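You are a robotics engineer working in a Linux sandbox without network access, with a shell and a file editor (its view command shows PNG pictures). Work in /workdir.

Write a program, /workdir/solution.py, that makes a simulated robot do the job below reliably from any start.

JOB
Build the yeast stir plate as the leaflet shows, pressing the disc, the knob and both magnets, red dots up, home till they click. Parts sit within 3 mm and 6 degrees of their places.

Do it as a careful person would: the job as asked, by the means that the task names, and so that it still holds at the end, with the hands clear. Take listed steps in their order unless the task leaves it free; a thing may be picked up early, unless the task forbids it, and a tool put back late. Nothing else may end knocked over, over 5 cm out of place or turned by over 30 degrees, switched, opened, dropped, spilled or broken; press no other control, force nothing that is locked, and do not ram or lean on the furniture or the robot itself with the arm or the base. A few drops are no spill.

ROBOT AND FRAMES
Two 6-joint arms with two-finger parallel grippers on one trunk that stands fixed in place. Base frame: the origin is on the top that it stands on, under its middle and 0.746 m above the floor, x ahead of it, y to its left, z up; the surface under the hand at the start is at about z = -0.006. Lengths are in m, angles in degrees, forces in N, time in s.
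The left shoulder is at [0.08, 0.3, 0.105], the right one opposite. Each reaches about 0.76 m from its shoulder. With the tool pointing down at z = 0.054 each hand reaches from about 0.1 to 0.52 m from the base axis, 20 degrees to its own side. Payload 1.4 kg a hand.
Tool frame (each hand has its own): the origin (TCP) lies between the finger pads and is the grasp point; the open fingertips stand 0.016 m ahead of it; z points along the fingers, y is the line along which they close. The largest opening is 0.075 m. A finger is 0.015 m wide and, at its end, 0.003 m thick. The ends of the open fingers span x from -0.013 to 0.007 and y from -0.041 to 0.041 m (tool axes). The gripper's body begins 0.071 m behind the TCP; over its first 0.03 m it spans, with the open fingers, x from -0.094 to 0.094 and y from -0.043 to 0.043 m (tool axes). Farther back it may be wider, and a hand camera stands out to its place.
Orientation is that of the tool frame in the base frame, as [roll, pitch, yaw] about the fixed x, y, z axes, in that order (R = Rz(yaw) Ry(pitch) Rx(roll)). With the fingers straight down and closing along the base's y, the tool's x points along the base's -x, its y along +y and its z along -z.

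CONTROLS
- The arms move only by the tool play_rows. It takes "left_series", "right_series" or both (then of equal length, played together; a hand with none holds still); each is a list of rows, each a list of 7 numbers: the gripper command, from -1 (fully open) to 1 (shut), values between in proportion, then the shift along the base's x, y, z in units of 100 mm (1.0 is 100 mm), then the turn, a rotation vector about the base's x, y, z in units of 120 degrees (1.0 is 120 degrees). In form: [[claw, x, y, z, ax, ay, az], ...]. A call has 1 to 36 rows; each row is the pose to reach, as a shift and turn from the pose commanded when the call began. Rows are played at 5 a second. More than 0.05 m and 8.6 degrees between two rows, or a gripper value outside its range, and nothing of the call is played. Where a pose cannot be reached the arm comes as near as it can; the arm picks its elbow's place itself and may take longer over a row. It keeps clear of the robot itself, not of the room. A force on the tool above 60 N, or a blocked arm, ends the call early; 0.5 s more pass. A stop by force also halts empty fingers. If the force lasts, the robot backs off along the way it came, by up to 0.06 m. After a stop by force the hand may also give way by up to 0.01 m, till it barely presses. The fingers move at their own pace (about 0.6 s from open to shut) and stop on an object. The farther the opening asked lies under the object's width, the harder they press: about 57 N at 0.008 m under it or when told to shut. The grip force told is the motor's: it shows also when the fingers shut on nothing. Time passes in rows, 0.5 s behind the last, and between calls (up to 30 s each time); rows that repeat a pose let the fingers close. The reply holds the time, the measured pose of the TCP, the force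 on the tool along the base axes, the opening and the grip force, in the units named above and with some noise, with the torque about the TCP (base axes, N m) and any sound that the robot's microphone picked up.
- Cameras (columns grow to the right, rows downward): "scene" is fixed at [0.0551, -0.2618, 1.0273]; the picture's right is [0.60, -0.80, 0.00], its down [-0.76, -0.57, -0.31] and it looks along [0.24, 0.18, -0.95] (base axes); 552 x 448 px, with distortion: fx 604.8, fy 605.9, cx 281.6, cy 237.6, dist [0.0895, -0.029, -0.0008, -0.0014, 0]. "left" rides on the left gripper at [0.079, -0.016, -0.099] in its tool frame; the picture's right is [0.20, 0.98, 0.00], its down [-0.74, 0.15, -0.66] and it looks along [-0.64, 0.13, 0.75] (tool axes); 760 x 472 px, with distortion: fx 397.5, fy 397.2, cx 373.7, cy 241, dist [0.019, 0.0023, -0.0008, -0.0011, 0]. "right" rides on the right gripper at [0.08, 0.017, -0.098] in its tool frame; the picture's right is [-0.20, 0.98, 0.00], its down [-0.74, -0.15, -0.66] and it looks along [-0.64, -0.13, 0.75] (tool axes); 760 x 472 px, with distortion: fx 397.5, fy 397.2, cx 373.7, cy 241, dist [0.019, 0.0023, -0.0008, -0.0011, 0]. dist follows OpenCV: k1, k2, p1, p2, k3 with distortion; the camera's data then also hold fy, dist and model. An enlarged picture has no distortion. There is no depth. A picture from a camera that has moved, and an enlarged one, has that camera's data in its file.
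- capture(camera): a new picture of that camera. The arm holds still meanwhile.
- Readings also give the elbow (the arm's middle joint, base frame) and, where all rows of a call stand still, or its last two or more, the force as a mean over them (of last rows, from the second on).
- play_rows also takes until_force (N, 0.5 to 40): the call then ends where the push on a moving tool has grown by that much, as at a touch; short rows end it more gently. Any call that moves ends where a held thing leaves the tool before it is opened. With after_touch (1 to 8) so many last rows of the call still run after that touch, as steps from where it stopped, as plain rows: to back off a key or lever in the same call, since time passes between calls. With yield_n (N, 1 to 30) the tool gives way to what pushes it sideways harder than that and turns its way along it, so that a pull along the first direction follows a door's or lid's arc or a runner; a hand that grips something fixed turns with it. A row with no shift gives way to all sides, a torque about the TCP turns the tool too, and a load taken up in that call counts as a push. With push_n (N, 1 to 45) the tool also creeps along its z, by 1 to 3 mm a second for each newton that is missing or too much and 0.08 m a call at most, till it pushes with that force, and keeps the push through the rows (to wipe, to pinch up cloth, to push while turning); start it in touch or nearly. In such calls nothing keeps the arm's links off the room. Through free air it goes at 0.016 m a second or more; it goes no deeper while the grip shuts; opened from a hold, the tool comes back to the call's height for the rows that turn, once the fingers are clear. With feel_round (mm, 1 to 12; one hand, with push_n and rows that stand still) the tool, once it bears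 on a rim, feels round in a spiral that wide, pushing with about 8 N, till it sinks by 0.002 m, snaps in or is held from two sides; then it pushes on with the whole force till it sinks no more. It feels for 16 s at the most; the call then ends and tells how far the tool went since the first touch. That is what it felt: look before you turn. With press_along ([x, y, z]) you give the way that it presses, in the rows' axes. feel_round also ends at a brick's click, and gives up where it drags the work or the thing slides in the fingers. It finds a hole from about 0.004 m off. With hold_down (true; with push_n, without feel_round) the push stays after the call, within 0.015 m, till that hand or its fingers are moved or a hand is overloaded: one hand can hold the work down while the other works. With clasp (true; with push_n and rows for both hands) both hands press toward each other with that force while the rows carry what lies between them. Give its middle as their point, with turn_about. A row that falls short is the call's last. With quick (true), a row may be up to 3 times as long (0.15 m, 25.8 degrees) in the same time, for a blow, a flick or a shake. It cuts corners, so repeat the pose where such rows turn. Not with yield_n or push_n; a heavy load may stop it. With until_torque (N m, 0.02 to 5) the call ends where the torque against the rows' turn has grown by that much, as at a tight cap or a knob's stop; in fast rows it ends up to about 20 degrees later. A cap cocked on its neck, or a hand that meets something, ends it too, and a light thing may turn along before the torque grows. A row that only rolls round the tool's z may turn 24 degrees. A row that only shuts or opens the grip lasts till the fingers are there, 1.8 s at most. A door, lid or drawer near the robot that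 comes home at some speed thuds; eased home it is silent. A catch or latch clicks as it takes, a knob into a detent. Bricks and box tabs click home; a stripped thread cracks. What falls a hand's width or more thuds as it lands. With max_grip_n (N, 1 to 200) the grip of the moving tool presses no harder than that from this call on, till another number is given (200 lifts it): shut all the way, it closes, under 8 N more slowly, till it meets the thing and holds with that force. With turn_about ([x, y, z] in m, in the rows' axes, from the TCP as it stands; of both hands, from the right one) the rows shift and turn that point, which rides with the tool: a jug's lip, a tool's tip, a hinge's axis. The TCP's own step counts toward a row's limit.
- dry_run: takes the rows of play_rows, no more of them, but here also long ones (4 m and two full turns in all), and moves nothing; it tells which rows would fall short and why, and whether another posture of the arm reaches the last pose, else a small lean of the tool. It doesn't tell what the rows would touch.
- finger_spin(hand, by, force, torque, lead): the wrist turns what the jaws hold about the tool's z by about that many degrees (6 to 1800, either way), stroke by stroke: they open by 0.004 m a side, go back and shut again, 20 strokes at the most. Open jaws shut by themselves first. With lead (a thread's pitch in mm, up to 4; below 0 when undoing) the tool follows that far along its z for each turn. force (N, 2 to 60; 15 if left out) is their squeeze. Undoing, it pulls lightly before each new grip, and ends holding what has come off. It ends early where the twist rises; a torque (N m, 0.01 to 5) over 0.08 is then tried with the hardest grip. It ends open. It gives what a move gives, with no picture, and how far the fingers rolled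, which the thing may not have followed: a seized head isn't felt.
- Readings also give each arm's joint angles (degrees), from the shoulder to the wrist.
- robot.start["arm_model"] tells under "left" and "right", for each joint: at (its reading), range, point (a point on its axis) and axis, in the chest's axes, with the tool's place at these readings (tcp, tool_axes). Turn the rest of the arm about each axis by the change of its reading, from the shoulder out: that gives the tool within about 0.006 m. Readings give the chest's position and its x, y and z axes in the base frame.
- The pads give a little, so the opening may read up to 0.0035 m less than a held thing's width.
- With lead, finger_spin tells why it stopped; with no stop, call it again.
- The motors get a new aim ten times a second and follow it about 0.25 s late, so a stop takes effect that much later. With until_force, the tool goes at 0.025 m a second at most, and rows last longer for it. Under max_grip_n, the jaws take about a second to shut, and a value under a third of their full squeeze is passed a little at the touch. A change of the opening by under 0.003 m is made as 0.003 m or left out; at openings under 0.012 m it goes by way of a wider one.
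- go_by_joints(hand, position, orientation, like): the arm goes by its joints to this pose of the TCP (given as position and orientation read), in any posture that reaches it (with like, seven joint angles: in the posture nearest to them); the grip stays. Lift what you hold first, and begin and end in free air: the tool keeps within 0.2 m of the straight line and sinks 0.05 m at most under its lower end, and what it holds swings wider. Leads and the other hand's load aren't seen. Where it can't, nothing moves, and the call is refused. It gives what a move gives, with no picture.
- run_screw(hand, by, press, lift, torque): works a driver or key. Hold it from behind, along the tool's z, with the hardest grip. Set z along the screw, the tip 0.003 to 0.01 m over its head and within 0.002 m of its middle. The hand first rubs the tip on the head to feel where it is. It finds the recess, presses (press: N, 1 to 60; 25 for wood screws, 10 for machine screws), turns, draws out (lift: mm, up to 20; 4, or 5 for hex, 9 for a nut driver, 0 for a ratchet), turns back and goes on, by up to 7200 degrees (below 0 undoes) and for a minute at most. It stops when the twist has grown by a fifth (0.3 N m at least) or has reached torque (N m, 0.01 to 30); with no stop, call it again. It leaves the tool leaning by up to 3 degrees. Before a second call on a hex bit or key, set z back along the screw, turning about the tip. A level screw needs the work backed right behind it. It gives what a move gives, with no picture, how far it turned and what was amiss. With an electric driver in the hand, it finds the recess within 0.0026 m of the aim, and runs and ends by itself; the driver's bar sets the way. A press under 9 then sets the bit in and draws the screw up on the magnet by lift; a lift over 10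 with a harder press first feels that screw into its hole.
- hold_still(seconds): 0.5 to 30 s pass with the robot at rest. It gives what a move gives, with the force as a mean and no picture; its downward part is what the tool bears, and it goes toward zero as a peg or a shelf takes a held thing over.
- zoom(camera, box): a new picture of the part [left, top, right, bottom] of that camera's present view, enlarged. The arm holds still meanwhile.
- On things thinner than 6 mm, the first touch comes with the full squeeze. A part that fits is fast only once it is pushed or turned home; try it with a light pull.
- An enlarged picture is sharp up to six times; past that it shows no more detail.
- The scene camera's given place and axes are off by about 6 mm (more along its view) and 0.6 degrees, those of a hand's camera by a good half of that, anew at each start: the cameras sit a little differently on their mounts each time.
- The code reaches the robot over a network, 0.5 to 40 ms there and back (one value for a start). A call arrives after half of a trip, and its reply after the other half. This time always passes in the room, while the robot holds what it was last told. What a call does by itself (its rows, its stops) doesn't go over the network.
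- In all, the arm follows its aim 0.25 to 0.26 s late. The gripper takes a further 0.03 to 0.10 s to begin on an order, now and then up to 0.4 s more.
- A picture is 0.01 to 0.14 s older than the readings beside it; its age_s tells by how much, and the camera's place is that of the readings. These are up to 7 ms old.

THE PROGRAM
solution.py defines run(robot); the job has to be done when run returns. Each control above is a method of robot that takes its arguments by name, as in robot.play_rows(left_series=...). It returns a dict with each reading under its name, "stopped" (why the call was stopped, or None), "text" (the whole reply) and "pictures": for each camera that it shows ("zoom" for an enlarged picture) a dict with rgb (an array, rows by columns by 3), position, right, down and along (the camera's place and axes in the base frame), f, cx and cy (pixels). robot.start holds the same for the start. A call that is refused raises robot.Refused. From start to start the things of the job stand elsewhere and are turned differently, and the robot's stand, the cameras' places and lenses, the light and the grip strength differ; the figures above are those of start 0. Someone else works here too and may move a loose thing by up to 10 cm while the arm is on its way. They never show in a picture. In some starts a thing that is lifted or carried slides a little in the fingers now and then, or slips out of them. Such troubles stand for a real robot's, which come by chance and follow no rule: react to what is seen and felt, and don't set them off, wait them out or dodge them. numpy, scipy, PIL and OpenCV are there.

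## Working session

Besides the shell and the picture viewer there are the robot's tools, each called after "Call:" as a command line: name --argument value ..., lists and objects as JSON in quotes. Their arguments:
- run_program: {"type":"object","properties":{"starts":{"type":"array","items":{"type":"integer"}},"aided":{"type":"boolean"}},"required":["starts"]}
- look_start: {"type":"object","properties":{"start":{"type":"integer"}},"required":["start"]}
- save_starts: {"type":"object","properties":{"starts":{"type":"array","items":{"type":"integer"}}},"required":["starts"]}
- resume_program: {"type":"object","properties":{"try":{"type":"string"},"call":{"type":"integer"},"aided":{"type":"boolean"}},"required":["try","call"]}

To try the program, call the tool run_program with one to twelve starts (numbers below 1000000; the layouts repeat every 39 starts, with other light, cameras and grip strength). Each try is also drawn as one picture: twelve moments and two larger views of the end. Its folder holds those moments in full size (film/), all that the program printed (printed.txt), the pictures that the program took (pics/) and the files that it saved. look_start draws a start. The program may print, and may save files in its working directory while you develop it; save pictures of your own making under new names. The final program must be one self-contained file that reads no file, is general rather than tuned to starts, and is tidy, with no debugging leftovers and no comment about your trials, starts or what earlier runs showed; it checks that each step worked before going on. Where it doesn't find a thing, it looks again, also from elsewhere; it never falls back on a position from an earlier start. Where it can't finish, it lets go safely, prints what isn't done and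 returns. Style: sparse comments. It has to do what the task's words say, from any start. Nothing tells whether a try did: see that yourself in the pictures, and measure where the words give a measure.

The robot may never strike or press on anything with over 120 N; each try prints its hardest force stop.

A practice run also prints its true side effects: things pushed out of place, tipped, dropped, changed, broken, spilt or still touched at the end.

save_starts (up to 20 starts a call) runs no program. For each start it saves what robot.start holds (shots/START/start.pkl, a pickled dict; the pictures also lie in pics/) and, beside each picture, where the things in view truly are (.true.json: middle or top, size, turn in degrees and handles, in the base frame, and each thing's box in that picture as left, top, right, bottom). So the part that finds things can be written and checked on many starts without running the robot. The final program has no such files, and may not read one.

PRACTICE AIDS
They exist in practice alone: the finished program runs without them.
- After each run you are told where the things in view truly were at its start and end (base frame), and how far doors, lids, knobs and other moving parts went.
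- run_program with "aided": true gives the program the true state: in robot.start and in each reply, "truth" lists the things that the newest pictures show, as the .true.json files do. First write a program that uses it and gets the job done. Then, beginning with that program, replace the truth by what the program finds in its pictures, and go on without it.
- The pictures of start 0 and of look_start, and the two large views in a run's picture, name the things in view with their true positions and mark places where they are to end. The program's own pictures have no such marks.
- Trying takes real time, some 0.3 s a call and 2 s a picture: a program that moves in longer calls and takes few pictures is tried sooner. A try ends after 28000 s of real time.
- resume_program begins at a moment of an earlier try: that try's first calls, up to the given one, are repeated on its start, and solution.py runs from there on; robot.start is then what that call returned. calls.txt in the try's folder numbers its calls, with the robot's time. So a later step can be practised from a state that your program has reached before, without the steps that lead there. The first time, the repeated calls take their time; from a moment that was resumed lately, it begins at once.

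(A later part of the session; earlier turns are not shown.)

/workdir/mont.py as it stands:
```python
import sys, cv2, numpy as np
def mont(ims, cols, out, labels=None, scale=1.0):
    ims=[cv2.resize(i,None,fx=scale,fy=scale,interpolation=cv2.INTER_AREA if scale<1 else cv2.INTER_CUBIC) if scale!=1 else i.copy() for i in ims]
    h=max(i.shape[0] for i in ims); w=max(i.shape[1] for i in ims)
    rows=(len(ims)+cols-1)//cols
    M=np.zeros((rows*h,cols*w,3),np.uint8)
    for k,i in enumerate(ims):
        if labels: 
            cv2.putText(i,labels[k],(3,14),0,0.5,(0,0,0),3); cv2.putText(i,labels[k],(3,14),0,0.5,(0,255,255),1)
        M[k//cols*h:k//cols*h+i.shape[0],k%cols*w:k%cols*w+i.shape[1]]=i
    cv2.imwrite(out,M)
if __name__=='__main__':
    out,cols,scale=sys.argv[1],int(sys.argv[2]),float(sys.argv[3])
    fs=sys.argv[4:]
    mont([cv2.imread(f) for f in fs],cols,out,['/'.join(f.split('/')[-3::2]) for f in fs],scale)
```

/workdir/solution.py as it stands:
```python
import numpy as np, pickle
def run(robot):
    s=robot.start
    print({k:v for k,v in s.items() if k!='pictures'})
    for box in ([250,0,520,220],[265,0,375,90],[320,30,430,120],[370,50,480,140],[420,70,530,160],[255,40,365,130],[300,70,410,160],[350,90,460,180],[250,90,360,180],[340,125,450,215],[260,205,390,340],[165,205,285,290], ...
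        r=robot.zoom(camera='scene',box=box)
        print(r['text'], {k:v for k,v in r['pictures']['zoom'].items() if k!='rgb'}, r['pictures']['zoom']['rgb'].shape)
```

View /workdir/tmp/a.png

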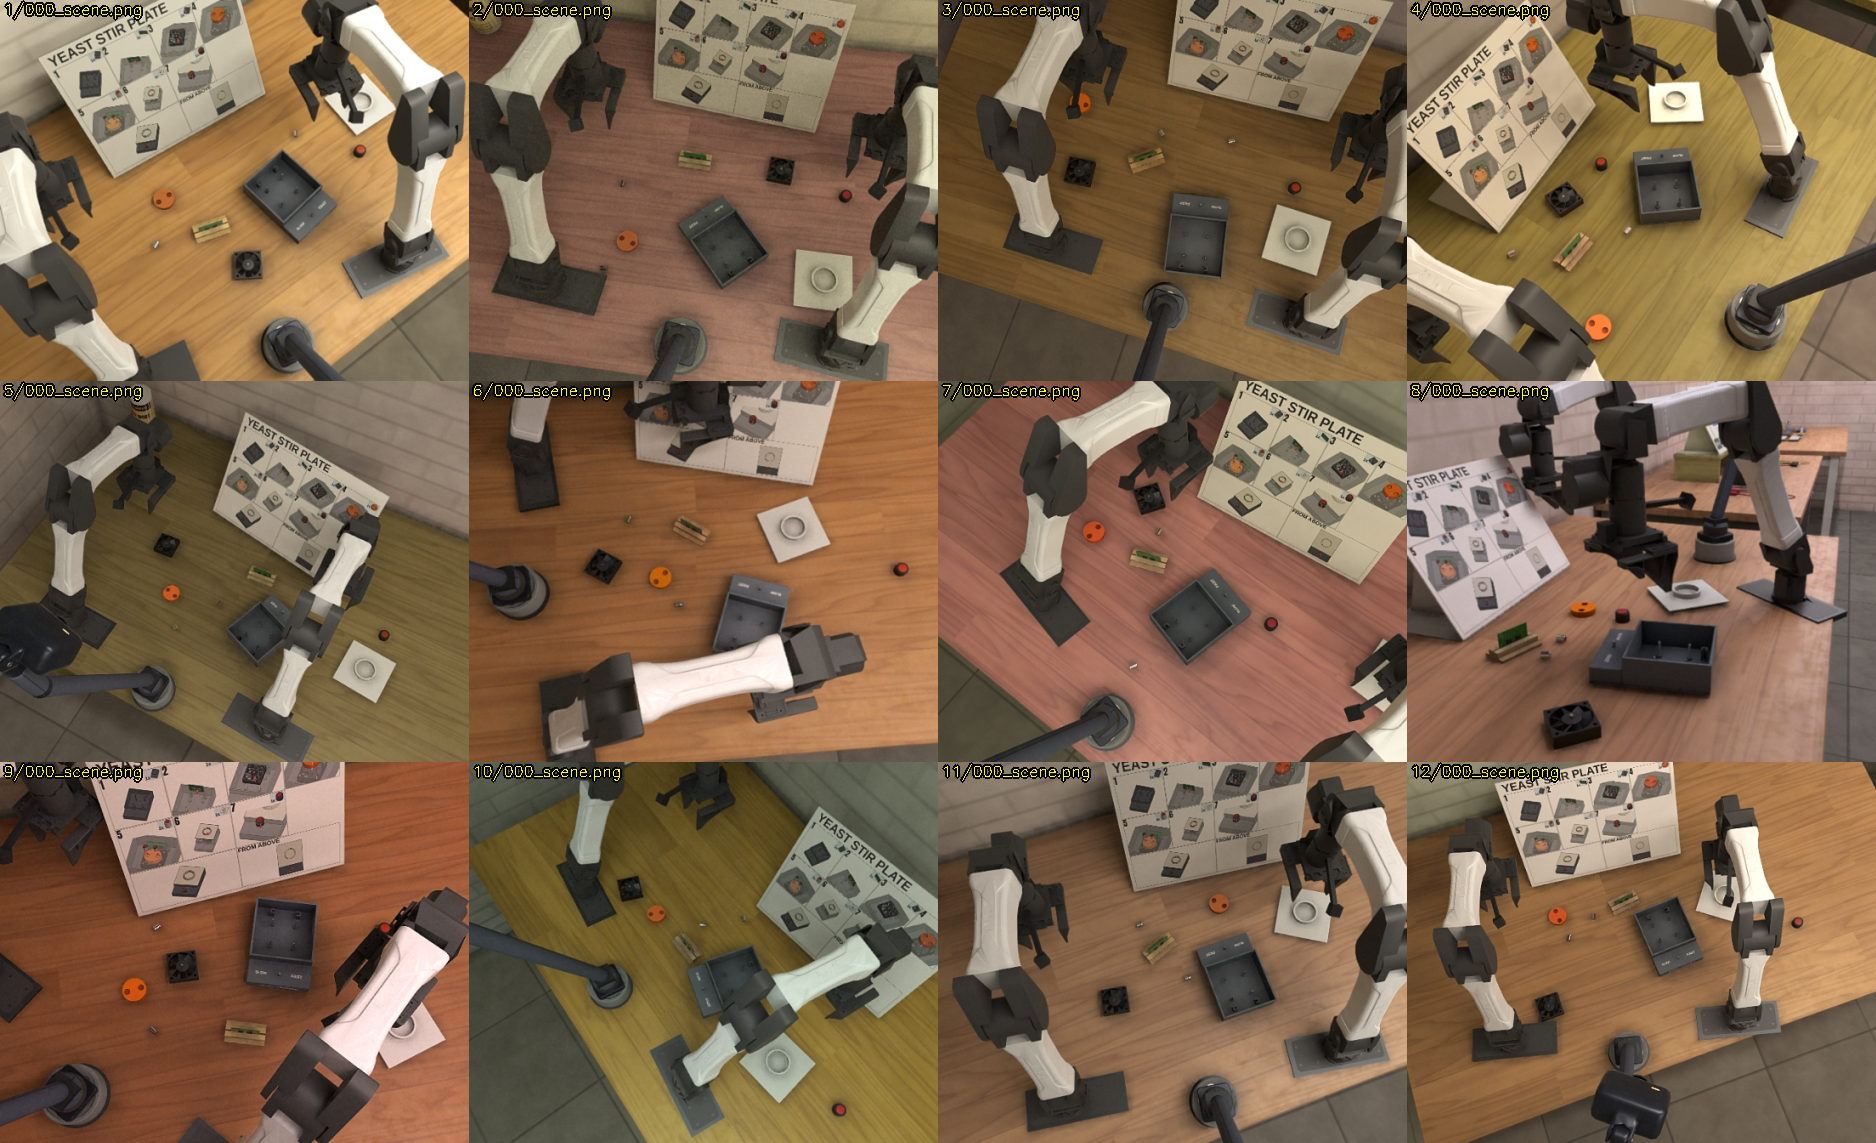

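```bash
cd /workdir; python3 mont.py tmp/a.png 4 0.85 $(for i in 13 14 15 16 17 18 19 0; do echo shots/$i/pics/000_scene.png; done); python3 - <<'E'
import pickle,numpy as np
np.set_printoptions(precision=3,suppress=True)
for s in range(20):
    d=pickle.load(open(f'shots/{s}/start.pkl','rb'))
    p=d['pictures']
    print(s,'chest',d['chest position'],'scene',p['scene']['position'],p['scene']['along'],p['scene']['f'],p['scene']['rgb'].shape,'hand',p['left']['f'],p['left']['rgb'].shape)
    for h in ('left','right'):
        m=d['arm_model'][h]
        from scipy.spatial.transform import Rotation as Ro
        R=Ro.from_euler('xyz',d[h+'_orientation'],degrees=True).as_matrix()
        print('    ',h,m['point'][0],m['axis'][0],m['at'][0],m['range'][0],d[h+'_position'],d[h+'_orientation'],R.T@(p[h]['position']-d[h+'_position']),R.T@p[h]['along'])
print(d.keys()); print({k:v for k,v in p['left'].items() if k!='rgb'})
E
```

```text
0 chest [0.0001, -0.0001, 0.105] scene [ 0.055 -0.262  1.027] [ 0.244  0.184 -0.952] 604.8 (448, 552, 3) hand 397.5 (472, 760, 3)
     left [0.06, 0.3, -0.0409] [0.0, 0.0, -1.0] 0.38 [-148.0, 173.0] [0.3947, 0.2975, 0.1161] [-180.0, -2.0, 180.0] [ 0.08  -0.018 -0.1  ] [-0.643  0.133  0.754]
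     right [0.06, -0.3, -0.0409] [0.0, 0.0, 1.0] 0.36 [-148.0, 173.0] [0.3969, -0.2972, 0.1231] [179.8, -2.0, -179.9] [ 0.081  0.017 -0.097] [-0.642 -0.134  0.754]
1 chest [-0.0, 0.0001, 0.1051] scene [-0.018  0.112  1.013] [ 0.311 -0.147 -0.939] 537.6 (448, 552, 3) hand 397.5 (472, 760, 3)
     left [0.06, 0.3, -0.0409] [0.0, 0.0, -1.0] 0.36 [-148.0, 173.0] [0.3964, 0.2967, 0.1161] [-179.8, -1.6, 180.0] [ 0.08  -0.017 -0.1  ] [-0.643  0.133  0.754]
     right [0.06, -0.3, -0.0409] [0.0, 0.0, 1.0] 0.36 [-148.0, 173.0] [0.396, -0.2967, 0.1233] [179.7, -2.0, 180.0] [ 0.08   0.017 -0.098] [-0.642 -0.133  0.755]
2 chest [-0.0001, -0.0001, 0.1048] scene [-0.036 -0.063  0.949] [ 0.345  0.081 -0.935] 526.3 (448, 552, 3) hand 397.5 (472, 760, 3)
     left [0.06, 0.3, -0.0409] [0.0, 0.0, -1.0] 0.4 [-148.0, 173.0] [0.3979, 0.2967, 0.107] [-179.7, -1.2, 179.9] [ 0.08  -0.018 -0.1  ] [-0.643  0.135  0.754]
     right [0.06, -0.3, -0.0409] [0.0, 0.0, 1.0] 0.36 [-148.0, 173.0] [0.3974, -0.2968, 0.1211] [179.8, -1.8, -179.9] [ 0.079  0.017 -0.098] [-0.644 -0.133  0.754]
3 chest [-0.0001, 0.0002, 0.105] scene [ 0.094 -0.003  1.024] [ 0.139  0.044 -0.989] 498.9 (448, 552, 3) hand 397.5 (472, 760, 3)
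     left [0.06, 0.3, -0.0409] [0.0, 0.0, -1.0] 0.39 [-148.0, 173.0] [0.3977, 0.2967, 0.1126] [-179.8, -1.2, 179.9] [ 0.08  -0.018 -0.101] [-0.643  0.132  0.754]
     right [0.06, -0.3, -0.0409] [0.0, 0.0, 1.0] 0.36 [-148.0, 173.0] [0.3976, -0.2962, 0.1192] [179.5, -1.8, 180.0] [ 0.079  0.017 -0.099] [-0.643 -0.135  0.754]
4 chest [0.0002, -0.0002, 0.1051] scene [0.022 0.393 0.942] [ 0.258 -0.469 -0.845] 618.5 (448, 552, 3) hand 397.5 (472, 760, 3)
     left [0.06, 0.3, -0.0409] [0.0, 0.0, -1.0] 0.41 [-148.0, 173.0] [0.3977, 0.297, 0.1136] [-179.9, -1.3, -180.0] [ 0.08  -0.018 -0.1  ] [-0.643  0.132  0.754]
     right [0.06, -0.3, -0.0409] [0.0, 0.0, 1.0] 0.36 [-148.0, 173.0] [0.3979, -0.2962, 0.1193] [179.5, -1.8, 179.9] [ 0.08   0.017 -0.098] [-0.643 -0.136  0.754]
5 chest [0.0001, -0.0, 0.105] scene [-0.199 -0.367  1.331] [ 0.383  0.22  -0.897] 618.5 (448, 552, 3) hand 397.5 (472, 760, 3)
     left [0.06, 0.3, -0.0409] [0.0, 0.0, -1.0] 0.39 [-148.0, 173.0] [0.3974, 0.2975, 0.1135] [-180.0, -1.3, -179.9] [ 0.079 -0.018 -0.1  ] [-0.643  0.133  0.754]
     right [0.06, -0.3, -0.0409] [0.0, 0.0, 1.0] 0.34 [-148.0, 173.0] [0.3972, -0.2972, 0.1202] [179.9, -1.8, 179.9] [ 0.08   0.017 -0.099] [-0.642 -0.133  0.755]
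6 chest [0.0, -0.0, 0.1051] scene [ 0.332 -0.364  0.966] [ 0.065  0.296 -0.953] 558.7 (448, 552, 3) hand 397.5 (472, 760, 3)
     left [0.06, 0.3, -0.0409] [0.0, 0.0, -1.0] 11.97 [-148.0, 173.0] [0.3879, 0.2203, 0.1196] [180.0, -1.2, -180.0] [ 0.08  -0.018 -0.1  ] [-0.643  0.132  0.755]
     right [0.06, -0.3, -0.0409] [0.0, 0.0, 1.0] 0.36 [-148.0, 173.0] [0.3978, -0.2969, 0.1193] [179.7, -1.7, 180.0] [ 0.079  0.017 -0.098] [-0.643 -0.135  0.754]
7 chest [-0.0001, -0.0, 0.105] scene [ 0.08  -0.127  1.064] [ 0.2    0.234 -0.951] 585.7 (448, 552, 3) hand 397.5 (472, 760, 3)
     left [0.06, 0.3, -0.0409] [0.0, 0.0, -1.0] 0.41 [-148.0, 173.0] [0.3962, 0.2965, 0.1112] [-179.7, -1.6, 179.9] [ 0.079 -0.018 -0.101] [-0.643  0.132  0.754]
     right [0.06, -0.3, -0.0409] [0.0, 0.0, 1.0] 0.35 [-148.0, 173.0] [0.3979, -0.2978, 0.119] [179.8, -1.7, -179.2] [ 0.08   0.017 -0.099] [-0.642 -0.134  0.755]
8 chest [-0.0001, 0.0, 0.1051] scene [0.869 0.969 0.431] [-0.527 -0.767 -0.366] 618.5 (448, 552, 3) hand 397.5 (472, 760, 3)
     left [0.06, 0.3, -0.0409] [0.0, 0.0, -1.0] 0.35 [-148.0, 173.0] [0.3978, 0.2972, 0.1233] [-179.9, -1.3, 180.0] [ 0.08  -0.018 -0.101] [-0.642  0.133  0.755]
     right [0.06, -0.3, -0.0409] [0.0, 0.0, 1.0] 11.28 [-148.0, 173.0] [0.2986, -0.2429, 0.1255] [179.9, -1.3, 179.9] [ 0.08   0.017 -0.098] [-0.642 -0.134  0.755]
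9 chest [0.0001, -0.0001, 0.1051] scene [ 0.12  -0.258  0.979] [ 0.234  0.183 -0.955] 618.5 (448, 552, 3) hand 397.5 (472, 760, 3)
     left [0.06, 0.3, -0.0409] [0.0, 0.0, -1.0] 0.46 [-148.0, 173.0] [0.3051, 0.298, 0.1168] [-180.0, -1.1, 179.7] [ 0.08  -0.018 -0.1  ] [-0.643  0.132  0.754]
     right [0.06, -0.3, -0.0409] [0.0, 0.0, 1.0] 0.39 [-148.0, 173.0] [0.3984, -0.297, 0.1197] [179.7, -1.7, -179.6] [ 0.08   0.017 -0.098] [-0.643 -0.134  0.754]
10 chest [0.0003, -0.0001, 0.1051] scene [ 0.043 -0.412  1.029] [ 0.178  0.324 -0.929] 494.4 (448, 552, 3) hand 397.5 (472, 760, 3)
     left [0.06, 0.3, -0.0409] [0.0, 0.0, -1.0] 0.41 [-148.0, 173.0] [0.3965, 0.2969, 0.1139] [-179.9, -1.5, 180.0] [ 0.08  -0.018 -0.1  ] [-0.644  0.134  0.753]
     right [0.06, -0.3, -0.0409] [0.0, 0.0, 1.0] 0.35 [-148.0, 173.0] [0.3975, -0.2972, 0.1207] [179.9, -1.7, 179.9] [ 0.079  0.017 -0.099] [-0.643 -0.131  0.754]
11 chest [0.0, 0.0, 0.105] scene [0.05  0.062 0.991] [ 0.265 -0.051 -0.963] 493.0 (448, 552, 3) hand 397.5 (472, 760, 3)
     left [0.06, 0.3, -0.0409] [0.0, 0.0, -1.0] 0.36 [-148.0, 173.0] [0.3976, 0.2968, 0.1139] [-179.7, -1.2, -180.0] [ 0.08  -0.018 -0.101] [-0.643  0.134  0.754]
     right [0.06, -0.3, -0.0409] [0.0, 0.0, 1.0] 0.38 [-148.0, 173.0] [0.3971, -0.2968, 0.1213] [179.8, -1.9, 179.9] [ 0.08   0.017 -0.098] [-0.644 -0.133  0.754]
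12 chest [0.0002, 0.0, 0.105] scene [-0.115 -0.042  1.398] [ 0.245 -0.023 -0.969] 618.5 (448, 552, 3) hand 397.5 (472, 760, 3)
     left [0.06, 0.3, -0.0409] [0.0, 0.0, -1.0] 0.43 [-148.0, 173.0] [0.3966, 0.2965, 0.114] [-179.8, -1.5, 179.9] [ 0.08  -0.018 -0.1  ] [-0.642  0.134  0.754]
     right [0.06, -0.3, -0.0409] [0.0, 0.0, 1.0] 0.37 [-148.0, 173.0] [0.3972, -0.2968, 0.1209] [179.7, -1.8, -179.8] [ 0.079  0.017 -0.098] [-0.643 -0.132  0.754]
13 chest [0.0001, -0.0, 0.1051] scene [ 0.484 -0.253  1.06 ] [-0.075  0.153 -0.985] 481.9 (448, 552, 3) hand 397.5 (472, 760, 3)
     left [0.06, 0.3, -0.0409] [0.0, 0.0, -1.0] 11.99 [-148.0, 173.0] [0.3881, 0.2206, 0.1242] [179.9, -1.2, 180.0] [ 0.08  -0.018 -0.1  ] [-0.643  0.132  0.755]
     right [0.06, -0.3, -0.0409] [0.0, 0.0, 1.0] 0.31 [-148.0, 173.0] [0.3975, -0.2975, 0.1191] [179.9, -1.8, 179.9] [ 0.079  0.017 -0.099] [-0.642 -0.134  0.755]
14 chest [0.0, 0.0001, 0.1049] scene [0.058 0.031 1.056] [ 0.168  0.004 -0.986] 478.5 (448, 552, 3) hand 397.5 (472, 760, 3)
     left [0.06, 0.3, -0.0409] [0.0, 0.0, -1.0] 0.37 [-148.0, 173.0] [0.3977, 0.2971, 0.1072] [-179.9, -1.3, 179.9] [ 0.08  -0.018 -0.1  ] [-0.644  0.134  0.753]
     right [0.06, -0.3, -0.0409] [0.0, 0.0, 1.0] 0.35 [-148.0, 173.0] [0.3967, -0.297, 0.1236] [179.7, -1.9, 180.0] [ 0.08   0.017 -0.098] [-0.643 -0.133  0.754]
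15 chest [0.0001, -0.0, 0.1049] scene [-0.04   0.001  1.044] [ 0.303 -0.002 -0.953] 618.5 (448, 552, 3) hand 397.5 (472, 760, 3)
     left [0.06, 0.3, -0.0409] [0.0, 0.0, -1.0] 0.41 [-148.0, 173.0] [0.3973, 0.2966, 0.1133] [-179.8, -1.3, 179.9] [ 0.08  -0.018 -0.1  ] [-0.643  0.134  0.754]
     right [0.06, -0.3, -0.0409] [0.0, 0.0, 1.0] 0.36 [-148.0, 173.0] [0.3977, -0.2972, 0.1197] [179.8, -1.7, 179.9] [ 0.08   0.017 -0.098] [-0.643 -0.132  0.755]
16 chest [0.0, 0.0001, 0.1051] scene [0.066 0.023 1.057] [ 0.233 -0.032 -0.972] 562.8 (448, 552, 3) hand 397.5 (472, 760, 3)
     left [0.06, 0.3, -0.0409] [0.0, 0.0, -1.0] 0.37 [-148.0, 173.0] [0.3981, 0.2966, 0.1133] [-179.6, -1.1, 180.0] [ 0.08  -0.018 -0.1  ] [-0.643  0.133  0.754]
     right [0.06, -0.3, -0.0409] [0.0, 0.0, 1.0] 0.4 [-148.0, 173.0] [0.3976, -0.2965, 0.1204] [179.6, -1.9, -179.7] [ 0.08   0.017 -0.098] [-0.644 -0.133  0.753]
17 chest [0.0, -0.0001, 0.1051] scene [-0.203  0.276  0.884] [ 0.459 -0.353 -0.815] 582.4 (448, 552, 3) hand 397.5 (472, 760, 3)
     left [0.06, 0.3, -0.0409] [0.0, 0.0, -1.0] 0.38 [-148.0, 173.0] [0.3968, 0.2971, 0.1058] [-179.8, -1.3, -180.0] [ 0.08  -0.018 -0.1  ] [-0.643  0.133  0.755]
     right [0.06, -0.3, -0.0409] [0.0, 0.0, 1.0] 0.37 [-148.0, 173.0] [0.3976, -0.297, 0.1218] [179.8, -1.1, 180.0] [ 0.079  0.017 -0.099] [-0.643 -0.134  0.754]
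18 chest [-0.0, 0.0, 0.1051] scene [ 0.39  -0.199  1.026] [ 0.065  0.28  -0.958] 618.5 (448, 552, 3) hand 397.5 (472, 760, 3)
     left [0.06, 0.3, -0.0409] [0.0, 0.0, -1.0] 11.97 [-148.0, 173.0] [0.3882, 0.2206, 0.1151] [180.0, -1.2, -179.9] [ 0.08  -0.018 -0.1  ] [-0.642  0.134  0.755]
     right [0.06, -0.3, -0.0409] [0.0, 0.0, 1.0] 0.33 [-148.0, 173.0] [0.3958, -0.2972, 0.122] [179.8, -2.1, -180.0] [ 0.08   0.017 -0.098] [-0.642 -0.133  0.755]
19 chest [0.0002, 0.0001, 0.105] scene [-0.002 -0.168  1.06 ] [ 0.232  0.074 -0.97 ] 583.6 (448, 552, 3) hand 397.5 (472, 760, 3)
     left [0.06, 0.3, -0.0409] [0.0, 0.0, -1.0] 0.37 [-148.0, 173.0] [0.3952, 0.2971, 0.1211] [-179.8, -1.8, 180.0] [ 0.08  -0.018 -0.1  ] [-0.641  0.134  0.756]
     right [0.06, -0.3, -0.0409] [0.0, 0.0, 1.0] 0.4 [-148.0, 173.0] [0.3993, -0.2969, 0.126] [179.8, -1.2, -179.9] [ 0.079  0.017 -0.099] [-0.641 -0.133  0.756]
dict_keys(['stopped', 'text', 'clock', 'left_position', 'left_orientation', 'left_force', 'left_torque', 'left_grip_width', 'left_grip_force', 'left_joint angles', 'left_elbow', 'right_position', 'right_orientation', 'right_force', 'right_torque', 'right_grip_width', 'right_grip_force', 'right_joint angles', 'right_elbow', 'chest position', 'chest axes', 'pictures', 'arm_model'])
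{'position': array([0.319, 0.28 , 0.224]), 'right': array([-0.202,  0.979,  0.004]), 'down': array([0.761, 0.154, 0.631]), 'along': array([ 0.617,  0.131, -0.776]), 'f': 397.5, 'cx': 373.7, 'cy': 241.0, 'fy': 397.2, 'dist': array([ 0.019,  0.002, -0.001, -0.001,  0.   ]), 'model': 'radial', 'age_s': 0.031}
```

View /workdir/tmp/a.png

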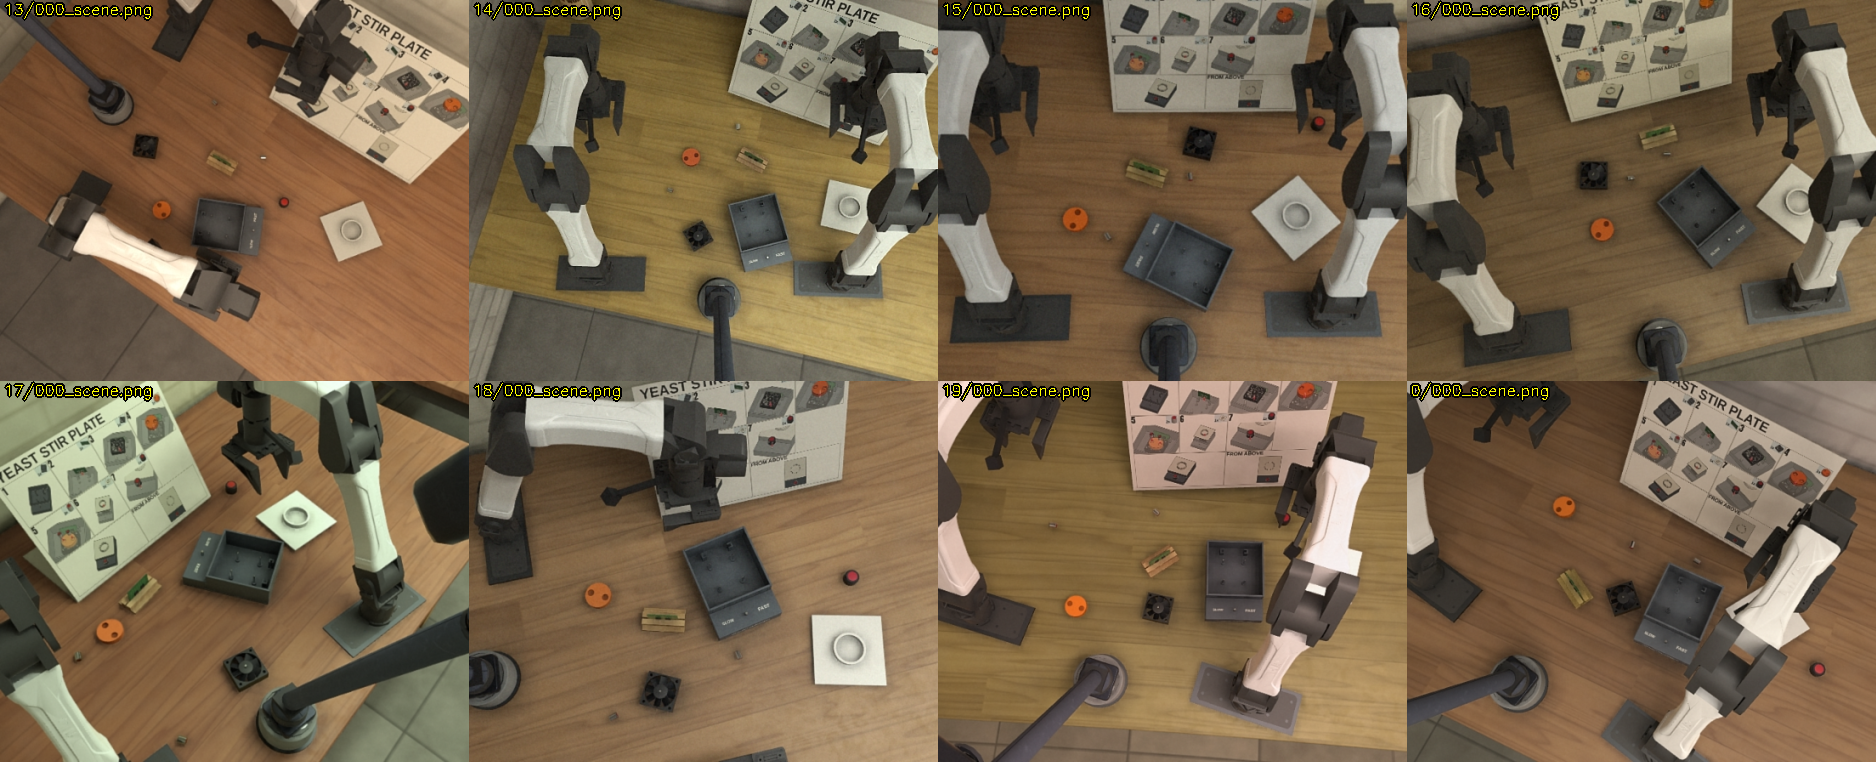

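```bash
cd /workdir; pip list 2>/dev/null | head -40; which gcc cc; python3 - <<'E'
import pickle,numpy as np
from scipy.spatial.transform import Rotation as Ro
np.set_printoptions(precision=4,suppress=True)
for s in (0,6,8):
  d=pickle.load(open(f'shots/{s}/start.pkl','rb'))
  for h in ('left','right'):
    m=d['arm_model'][h]
    q0=np.array([0,0,0,90,0,90,0.])
    T=np.eye(4)
    print(s,h)
    for i in range(7):
        a=np.array(m['axis'][i]);p=np.array(m['point'][i])
        if i==2: continue
        print('  ',i,T[:3,:3]@p+T[:3,3],T[:3,:3]@a)
        R=Ro.from_rotvec(a/np.linalg.norm(a)*np.radians(q0[i]-m['at'][i])).as_matrix()
        A=np.eye(4);A[:3,:3]=R;A[:3,3]=p-R@p
        T=T@A
    print('  tcp',T[:3,:3]@m['tcp']+T[:3,3], (T[:3,:3]@np.array(m['tool_axes']).T).T.ravel())
E
```

```text
0 left
   0 [ 0.06    0.3    -0.0409] [ 0.  0. -1.]
   1 [ 0.08    0.2999 -0.    ] [0.0001 1.     0.    ]
   3 [0.0799 0.3    0.2641] [ 0.0001  1.     -0.    ]
   4 [0.325  0.3    0.3241] [ 0.0001  1.     -0.    ]
   5 [0.399  0.3    0.3635] [-0.0001 -0.      1.    ]
   6 [0.4343 0.2999 0.324 ] [-1.      0.0001 -0.0001]
  tcp [0.5653 0.2999 0.2801] [ 0.0001 -0.0001 -1.      0.0001  1.     -0.0001  1.     -0.0001  0.0001]
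0 right
   0 [ 0.06   -0.3    -0.0409] [0. 0. 1.]
   1 [ 0.08   -0.2999  0.    ] [-0.  1.  0.]
   3 [ 0.08   -0.3     0.2641] [-0.  1. -0.]
   4 [ 0.325  -0.2999  0.324 ] [-0.  1. -0.]
   5 [ 0.3989 -0.3     0.3635] [-0. -0. -1.]
   6 [ 0.4343 -0.3     0.324 ] [ 1.  0. -0.]
  tcp [ 0.5653 -0.3     0.28  ] [-0.      0.0001 -1.      0.      1.      0.0001  1.      0.     -0.    ]
6 left
   0 [ 0.06    0.3    -0.0409] [ 0.  0. -1.]
   1 [0.08 0.3  0.  ] [-0.  1.  0.]
   3 [0.08  0.3   0.264] [-0.  1.  0.]
   4 [0.325  0.2999 0.324 ] [-0.  1.  0.]
   5 [0.399  0.3    0.3636] [-0.0001 -0.0001  1.    ]
   6 [0.4343 0.3    0.3241] [-1.     -0.     -0.0002]
  tcp [0.5653 0.3    0.2801] [ 0.0002 -0.0001 -1.     -0.      1.     -0.0001  1.      0.      0.0002]
6 right
   0 [ 0.06   -0.3    -0.0409] [0. 0. 1.]
   1 [ 0.08   -0.2999  0.    ] [-0.0001  1.      0.    ]
   3 [ 0.08  -0.3    0.264] [-0.0001  1.      0.    ]
   4 [ 0.325 -0.3    0.324] [-0.0001  1.     -0.    ]
   5 [ 0.399  -0.3     0.3635] [ 0. -0. -1.]
   6 [ 0.4343 -0.3     0.324 ] [ 1.      0.0002 -0.    ]
  tcp [ 0.5653 -0.2999  0.28  ] [-0.      0.     -1.     -0.0002  1.      0.0001  1.      0.0002 -0.    ]
8 left
   0 [ 0.06    0.3    -0.0409] [ 0.  0. -1.]
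   1 [0.08 0.3  0.  ] [-0.  1.  0.]
   3 [0.08   0.2999 0.264 ] [-0.  1. -0.]
   4 [0.325 0.3   0.324] [-0.  1. -0.]
   5 [0.3989 0.3    0.3635] [ 0. -0.  1.]
   6 [0.4342 0.2999 0.324 ] [-1.  0. -0.]
  tcp [0.5652 0.3    0.28  ] [ 0.      0.0001 -1.      0.      1.      0.      1.     -0.      0.    ]
8 right
   0 [ 0.06   -0.3    -0.0409] [0. 0. 1.]
   1 [ 0.08 -0.3   0.  ] [0. 1. 0.]
   3 [ 0.08   -0.3     0.2641] [ 0.  1. -0.]
   4 [ 0.325  -0.2999  0.324 ] [ 0.  1. -0.]
   5 [ 0.399  -0.3     0.3635] [ 0.0001  0.     -1.    ]
   6 [ 0.4343 -0.3001  0.3241] [ 1.     -0.0001  0.0001]
  tcp [ 0.5653 -0.3001  0.2801] [ 0.0001  0.0001 -1.      0.0001  1.      0.0001  1.     -0.0001  0.0001]which: no gcc in (/usr/local/sbin:/usr/local/bin:/usr/sbin:/usr/bin:/sbin:/bin)
which: no cc in (/usr/local/sbin:/usr/local/bin:/usr/sbin:/usr/bin:/sbin:/bin)
```

```bash
cd /workdir; mkdir -p src; cat > src/a_kin.py <<'E'
import time

import cv2
import numpy as np
from scipy import ndimage, optimize
from scipy.spatial.transform import Rotation

MM = 1e-3
DEG = np.pi / 180
EX, EY, EZ = np.eye(3)
HANDS = ("left", "right")


# ---------------------------------------------------------------- geometry

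def unit(v):
    v = np.asarray(v, float)
    return v / np.maximum(np.linalg.norm(v, axis=-1, keepdims=True), 1e-12)


def norm(v):
    return float(np.linalg.norm(v))


def rot(vector):
    return cv2.Rodrigues(np.asarray(vector, float).reshape(3, 1))[0]


def rotvec(R):
    return Rotation.from_matrix(R).as_rotvec()


def pose(p=(0, 0, 0), R=None):
    T = np.eye(4)
    T[:3, 3] = p
    if R is not None:
        T[:3, :3] = R
    return T


def spin(angle, axis=EZ):
    return pose(R=rot(axis * angle))


def flat_pose(x, y, z, yaw):
    return pose((x, y, z), rot(EZ * yaw))


def inv(T):
    return pose(-T[:3, :3].T @ T[:3, 3], T[:3, :3].T)


def apply(T, points):
    return np.asarray(points, float) @ T[:3, :3].T + T[:3, 3]


def shifted(T, shift):
    return pose(T[:3, 3] + shift, T[:3, :3])


def yaw_of(T):
    return np.arctan2(T[1, 0], T[0, 0])


def wrap(angle, period=2 * np.pi):
    return (angle + period / 2) % period - period / 2


def angle_between(a, b):
    return float(np.arccos(np.clip(unit(a) @ unit(b), -1, 1)))


def gap(A, B):
    """Shift and turn, in base axes, that lead from pose A to pose B."""
    return B[:3, 3] - A[:3, 3], rotvec(B[:3, :3] @ A[:3, :3].T)


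def blend(A, B, t):
    shift, turn = gap(A, B)
    return pose(A[:3, 3] + t * shift, rot(t * turn) @ A[:3, :3])


# -------------------------------------------------------------- kinematics

ARM_BASE = {"left": np.array([0.06, 0.3, 0.105]), "right": np.array([0.06, -0.3, 0.105])}
SHOULDER, UPPER_ARM, WRIST_LINK = 0.02, 0.264, 0.074
FOREARM, FOREARM_BEND = np.hypot(0.245, 0.06), np.arctan2(0.06, 0.245)
WRIST_TO_TCP = np.array([0.044, 0, 0.1663])
TOOL_AT_ZERO = np.array([[0, 0, 1], [0, 1, 0], [-1, 0, 0.]])
JOINT_LOW = np.radians([-148, -88, -88, -88, -88, -118])
JOINT_HIGH = np.radians([148, 118, 85, 88, 88, 118])


def joints_from_reading(hand, angles):
    q = np.radians(np.array(angles)[[0, 1, 3, 4, 5, 6]] - [0, 0, 90, 0, 90, 0])
    return q * [-1, 1, 1, 1, -1, -1] if hand == "left" else q


def chain(hand, q):
    """Tool pose, and a point on each joint's axis with that axis."""
    R1 = rot(EZ * q[0])
    out, side = R1[:, 0], R1[:, 1]
    shoulder = ARM_BASE[hand] + SHOULDER * out
    elbow = shoulder + UPPER_ARM * (np.sin(q[1]) * out + np.cos(q[1]) * EZ)
    slope = q[1] + q[2] - FOREARM_BEND
    knuckle = elbow + FOREARM * (np.cos(slope) * out - np.sin(slope) * EZ)
    R4 = R1 @ rot(EY * (q[1] + q[2] + q[3]))
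    wrist = knuckle + WRIST_LINK * R4[:, 0]
    R = R4 @ rot(-EZ * q[4]) @ rot(EX * q[5]) @ TOOL_AT_ZERO
    points = np.array([ARM_BASE[hand], shoulder, elbow, knuckle, wrist, wrist])
    axes = np.array([EZ, side, side, side, -R4[:, 2], R[:, 2]])
    return pose(wrist + R @ WRIST_TO_TCP, R), points, axes


def solve_joints(hand, T):
    """Elbow-up joint angles for a tool pose, or None out of reach."""
    R = T[:3, :3]
    w = T[:3, 3] - R @ WRIST_TO_TCP - ARM_BASE[hand]
    q0 = np.arctan2(w[1], w[0])
    M = rot(-EZ * q0) @ R @ TOOL_AT_ZERO.T
    pitch = np.arctan2(-M[2, 0], M[0, 0])
    r = np.hypot(w[0], w[1]) - SHOULDER - WRIST_LINK * np.cos(pitch)
    z = w[2] + WRIST_LINK * np.sin(pitch)
    d = np.hypot(r, z)
    if not 0.05 < d < UPPER_ARM + FOREARM:
        return None
    q1 = np.arctan2(r, z) - np.arccos((UPPER_ARM ** 2 + d * d - FOREARM ** 2) / (2 * UPPER_ARM * d))
    inner = np.arccos((UPPER_ARM ** 2 + FOREARM ** 2 - d * d) / (2 * UPPER_ARM * FOREARM))
    q2 = np.pi / 2 - inner + FOREARM_BEND
    return np.array([q0, q1, q2, wrap(pitch - q1 - q2), -np.arcsin(np.clip(M[1, 0], -1, 1)),
                     np.arctan2(-M[1, 2], M[1, 1])])


def joint_margin(q):
    return -1.0 if q is None else float(np.minimum(q - JOINT_LOW, JOINT_HIGH - q).min())


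def pointing_down(yaw, tilt=0.0):
    """Tool axes with the fingers down; a tilt above 0 swings them away from the camera's side."""
    return rot(EZ * yaw) @ np.diag([-1.0, 1, -1]) @ rot(-EY * tilt)
E
cat > src/x_exp.py <<'E'
import pickle
LOG=[]
class A:
    def __init__(s,robot,hand):
        s.r=robot;s.h=hand;s.last=robot.start;s.claw=-1
        s.cmd=s.T()
    def T(s):
        return pose(s.last[s.h+'_position'],Rotation.from_euler('xyz',s.last[s.h+'_orientation'],degrees=True).as_matrix())
    def q(s): return joints_from_reading(s.h,s.last[s.h+'_joint angles'])
    def rows(s,Ts,claw=None,**kw):
        if claw is not None: s.claw=claw
        rows=[]
        for T in Ts:
            d,w=gap(s.cmd,T); rows.append([s.claw,*map(float,d*10),*map(float,w/(120*DEG))])
        r=s.r.play_rows(**{s.h+'_series':rows},**kw)
        s.last=r; s.cmd=Ts[-1]
        LOG.append(('move',s.h,s.cmd,{k:v for k,v in r.items() if k!='pictures'}))
        if r['stopped']: print('STOP',r['stopped'])
        return r
    def line(s,T,step=0.03,ang=7,hold=1,**kw):
        d,w=gap(s.cmd,T); n=int(max(norm(d)/step,norm(w)/(ang*DEG)))+1
        Ts=[blend(s.cmd,T,(i+1)/n) for i in range(n)]+[T]*hold
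        for i in range(0,len(Ts),36): r=s.rows(Ts[i:i+36],**kw)
        return r
    def err(s):
        d,w=gap(s.cmd,s.T()); return np.round(d*1000,1),np.round(w/DEG,1)
    def pic(s,tag,cam=None,box=None):
        cam=cam or s.h
        r=s.r.capture(camera=cam) if box is None else s.r.zoom(camera=cam,box=box)
        p=list(r['pictures'].values())[0]
        LOG.append(('pic',tag,cam,p,{k:v for k,v in s.last.items() if k!='pictures'},{k:v for k,v in r.items() if k!='pictures'}))
        return r
def save():
    pickle.dump(LOG,open('log.pkl','wb'))
E
cat > tmp/e1.py <<'E'
def run(robot):
    R=A(robot,'right');L=A(robot,'left')
    t=time.time()
    r=R.line(pose((0.33,-0.19,0.12),pointing_down(11*DEG)))
    print(r['text'],r.keys(),r['pictures'].keys(),R.err(),time.time()-t)
    r=R.pic('case'); print(r['text'],r.keys(),time.time()-t)
    for p,y,tl in [((0.31,-0.17,0.08),11,0),((0.30,-0.15,0.10),80,0),((0.31,-0.2,0.10),-60,0),((0.33,-0.17,0.13),11,25),((0.33,-0.17,0.09),11,25),((0.28,-0.15,0.09),120,10),((0.30,-0.19,0.08),-80,10)]:
        T=pose(p,pointing_down(y*DEG,tl*DEG)); q=solve_joints('right',T); print(np.degrees(q).round(1))
        if joint_margin(q)<0: continue
        R.line(T); print(R.err(),np.degrees(R.q()).round(1),R.last['right_force'],gap(chain('right',R.q())[0],R.T())); R.pic('case')
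    R.line(pose((0.31,-0.17,0.08),pointing_down(11*DEG)))
    for ax in range(3):
        for d in [1]*6+[-1]*8+[1]*2:
            R.rows([shifted(R.cmd,np.eye(3)[ax]*d*MM)]*2)
            print(ax,d,(R.cmd[:3,3]*1000).round(1),R.last['right_position'],R.last['right_joint angles'],R.last['right_force'])
    R.line(pose((0.30,-0.12,0.12),pointing_down(0)))
    R.pic('g','scene')
    L.line(pose((0.33,0.1,0.2),pointing_down(-90*DEG,100*DEG)))
    L.pic('g'); 
    R.line(pose((0.30,-0.12,0.12),pointing_down(90*DEG))); L.pic('g')
    R.line(pose((0.30,-0.12,0.12),pointing_down(-70*DEG))); L.pic('g')
    R.rows([R.cmd]*4,claw=1); L.pic('g'); R.pic('shut')
    R.rows([R.cmd]*4,claw=0); L.pic('g'); R.pic('half')
    print(time.time()-t)
    save()
E
cat src/a_kin.py src/x_exp.py tmp/e1.py > solution.py; python3 - <<'E'
from solution import *
import pickle
d=pickle.load(open('shots/6/start.pkl','rb'))
for h in HANDS:
    q=joints_from_reading(h,d[h+'_joint angles']);T=chain(h,q)[0];print(T.round(4),d[h+'_position'],np.degrees(q),np.degrees(solve_joints(h,T)))
q=np.radians([20,30,10,40,25,-50.]);print(np.degrees(solve_joints('left',chain('left',q)[0])))
print(np.degrees(solve_joints('left',pose((0.33,0.1,0.2),pointing_down(-90*DEG,100*DEG)))),pointing_down(0,0.3))
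E
```

```text
[[-9.998e-01  1.700e-03 -2.160e-02  3.879e-01]
 [ 1.700e-03  1.000e+00 -8.000e-04  2.201e-01]
 [ 2.160e-02 -8.000e-04 -9.998e-01  1.197e-01]
 [ 0.000e+00  0.000e+00  0.000e+00  1.000e+00]] [0.3879, 0.2203, 0.1196] [-12.   25.5 -15.3  81.    0.3 -11.9] [-12.   25.5 -15.3  81.    0.3 -11.9]
[[-9.996e-01  2.000e-04 -2.970e-02  3.980e-01]
 [ 0.000e+00  1.000e+00  5.000e-03 -2.965e-01]
 [ 2.970e-02  5.000e-03 -9.995e-01  1.191e-01]
 [ 0.000e+00  0.000e+00  0.000e+00  1.000e+00]] [0.3978, -0.2969, 0.1193] [  0.4  26.4 -16.4  81.7  -0.3   0.4] [  0.4  26.4 -16.4  81.7  -0.3   0.4]
[ 20.  30.  10.  40.  25. -50.]
[  -6.04361276   15.66492318   53.7559681  -128.57931998   78.33152316
  -58.62919406] [[-0.95533649  0.          0.29552021]
 [ 0.          1.          0.        ]
 [-0.29552021  0.         -0.95533649]]
```

Call:
run_program --starts '[0]' --aided true

```text
start 0: the program ran to its end; ended at 81 s after 79 calls; force stops 0; side effects: none; picture: runs/003_start0/film.png
truly, at the start (base frame, m): stir plate case middle [0.297, -0.174, 0.019], turned -79.0 degrees; speed board middle [0.218, 0.037, 0.018], turned -109.0 degrees; fan middle [0.259, -0.06, 0.006], turned -34.0 degrees; stir plate top middle [0.401, -0.325, 0.004], turned -22.0 degrees; magnet disc middle [0.35, 0.171, 0.0], turned 162.0 degrees; magnet middle [0.419, -0.136, 0.0], turned 3.0 degrees; magnet middle [0.368, -0.002, 0.0], turned -71.0 degrees; speed knob middle [0.372, -0.46, 0.004], turned 28.0 degrees; leaflet middle [0.576, -0.078, 0.118], turned -86.0 degrees; dried wort tub middle [0.578, 0.565, 0.064], turned -83.0 degrees; slotted block middle [0.218, 0.037, 0.002], turned -109.0 degrees
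truly, at the end (base frame, m): stir plate case middle [0.297, -0.174, 0.019], turned -79.0 degrees; speed board middle [0.218, 0.037, 0.018], turned -109.0 degrees; fan middle [0.259, -0.06, 0.006], turned -34.0 degrees; stir plate top middle [0.401, -0.325, 0.004], turned -22.0 degrees; magnet disc middle [0.35, 0.171, 0.0], turned 162.0 degrees; magnet middle [0.419, -0.136, 0.0], turned 3.0 degrees; magnet middle [0.368, -0.002, 0.0], turned -71.0 degrees; speed knob middle [0.372, -0.46, 0.004], turned 28.0 degrees; slotted block middle [0.218, 0.037, 0.002], turned -109.0 degrees; leaflet middle [0.576, -0.078, 0.118], turned -86.0 degrees
[0.3, 0.5, 0.9]
1 -1 [ 310. -169.   80.] [0.2831, -0.1533, 0.0878] [36.2, -0.7, 0.0, 112.7, 72.7, 81.3, -117.3] [3.5, 3.0, 1.7]
1 -1 [ 310. -170.   80.] [0.2829, -0.1534, 0.0875] [36.2, -0.7, 0.0, 112.7, 72.7, 81.3, -117.3] [0.1, 1.4, 0.6]
1 -1 [ 310. -171.   80.] [0.2825, -0.1548, 0.087] [36.0, -0.8, 0.0, 113.0, 72.7, 81.3, -117.5] [1.0, 0.6, -0.5]
1 -1 [ 310. -172.   80.] [0.2825, -0.1548, 0.087] [36.0, -0.8, 0.0, 113.0, 72.7, 81.3, -117.5] [0.9, 1.1, 0.0]
1 1 [ 310. -171.   80.] [0.2825, -0.1548, 0.087] [36.0, -0.8, 0.0, 113.0, 72.7, 81.3, -117.5] [0.1, 0.8, 1.1]
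1 1 [ 310. -170.   80.] [0.2825, -0.1548, 0.087] [36.0, -0.8, 0.0, 113.0, 72.7, 81.3, -117.5] [0.2, 1.8, 0.3]
2 1 [ 310. -170.   81.] [0.2823, -0.155, 0.0871] [36.0, -0.9, 0.0, 113.0, 72.8, 81.3, -117.5] [0.0, 0.3, -0.6]
2 1 [ 310. -170.   82.] [0.2818, -0.1555, 0.0883] [36.0, -0.9, 0.0, 112.7, 73.2, 81.3, -117.5] [-0.3, 0.3, -0.2]
2 1 [ 310. -170.   83.] [0.2813, -0.1557, 0.0893] [36.0, -1.0, 0.0, 112.6, 73.4, 81.3, -117.5] [-2.3, -0.9, -2.2]
2 1 [ 310. -170.   84.] [0.2816, -0.1554, 0.0903] [36.0, -1.0, 0.0, 112.4, 73.7, 81.3, -117.5] [-0.4, 0.4, -1.1]
2 1 [ 310. -170.   85.] [0.2821, -0.1554, 0.0918] [36.0, -1.0, 0.0, 112.0, 74.0, 81.3, -117.5] [0.0, 0.0, -0.5]
2 1 [ 310. -170.   86.] [0.2816, -0.1558, 0.0919] [36.0, -1.0, 0.0, 112.0, 74.1, 81.3, -117.5] [-0.9, 0.7, 0.3]
2 -1 [ 310. -170.   85.] [0.2815, -0.155, 0.0921] [36.1, -1.0, 0.0, 112.0, 74.0, 81.3, -117.4] [-0.6, 0.3, 0.2]
2 -1 [ 310. -170.   84.] [0.2816, -0.1552, 0.0916] [36.1, -1.0, 0.0, 112.2, 73.9, 81.3, -117.4] [1.1, 0.9, 1.1]
2 -1 [ 310. -170.   83.] [0.2814, -0.155, 0.091] [36.1, -1.0, 0.0, 112.2, 73.8, 81.3, -117.4] [1.1, 1.4, 1.5]
2 -1 [ 310. -170.   82.] [0.2827, -0.1547, 0.0912] [36.1, -1.0, 0.0, 112.2, 73.5, 81.3, -117.4] [0.3, -0.1, -0.2]
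2 -1 [ 310. -170.   81.] [0.2821, -0.1554, 0.0892] [36.0, -1.0, 0.0, 112.7, 73.3, 81.3, -117.5] [0.2, 0.5, 0.4]
2 -1 [ 310. -170.   80.] [0.2818, -0.1553, 0.0884] [36.0, -1.0, 0.0, 112.8, 73.1, 81.3, -117.5] [1.8, 1.2, 0.6]
2 -1 [ 310. -170.   79.] [0.2819, -0.1552, 0.0878] [36.0, -1.0, 0.0, 113.0, 72.9, 81.3, -117.5] [1.5, 1.6, 1.1]
2 -1 [ 310. -170.   78.] [0.2816, -0.1549, 0.0866] [36.1, -1.0, 0.0, 113.3, 72.5, 81.3, -117.4] [0.1, -0.1, 0.6]
2 1 [ 310. -170.   79.] [0.2813, -0.1554, 0.0867] [36.0, -1.0, 0.0, 113.3, 72.7, 81.3, -117.5] [-0.1, -1.4, -0.5]
2 1 [ 310. -170.   80.] [0.2814, -0.1554, 0.0867] [36.0, -1.0, 0.0, 113.3, 72.7, 81.3, -117.4] [-0.1, -0.4, -1.1]
42.6744499206543
```

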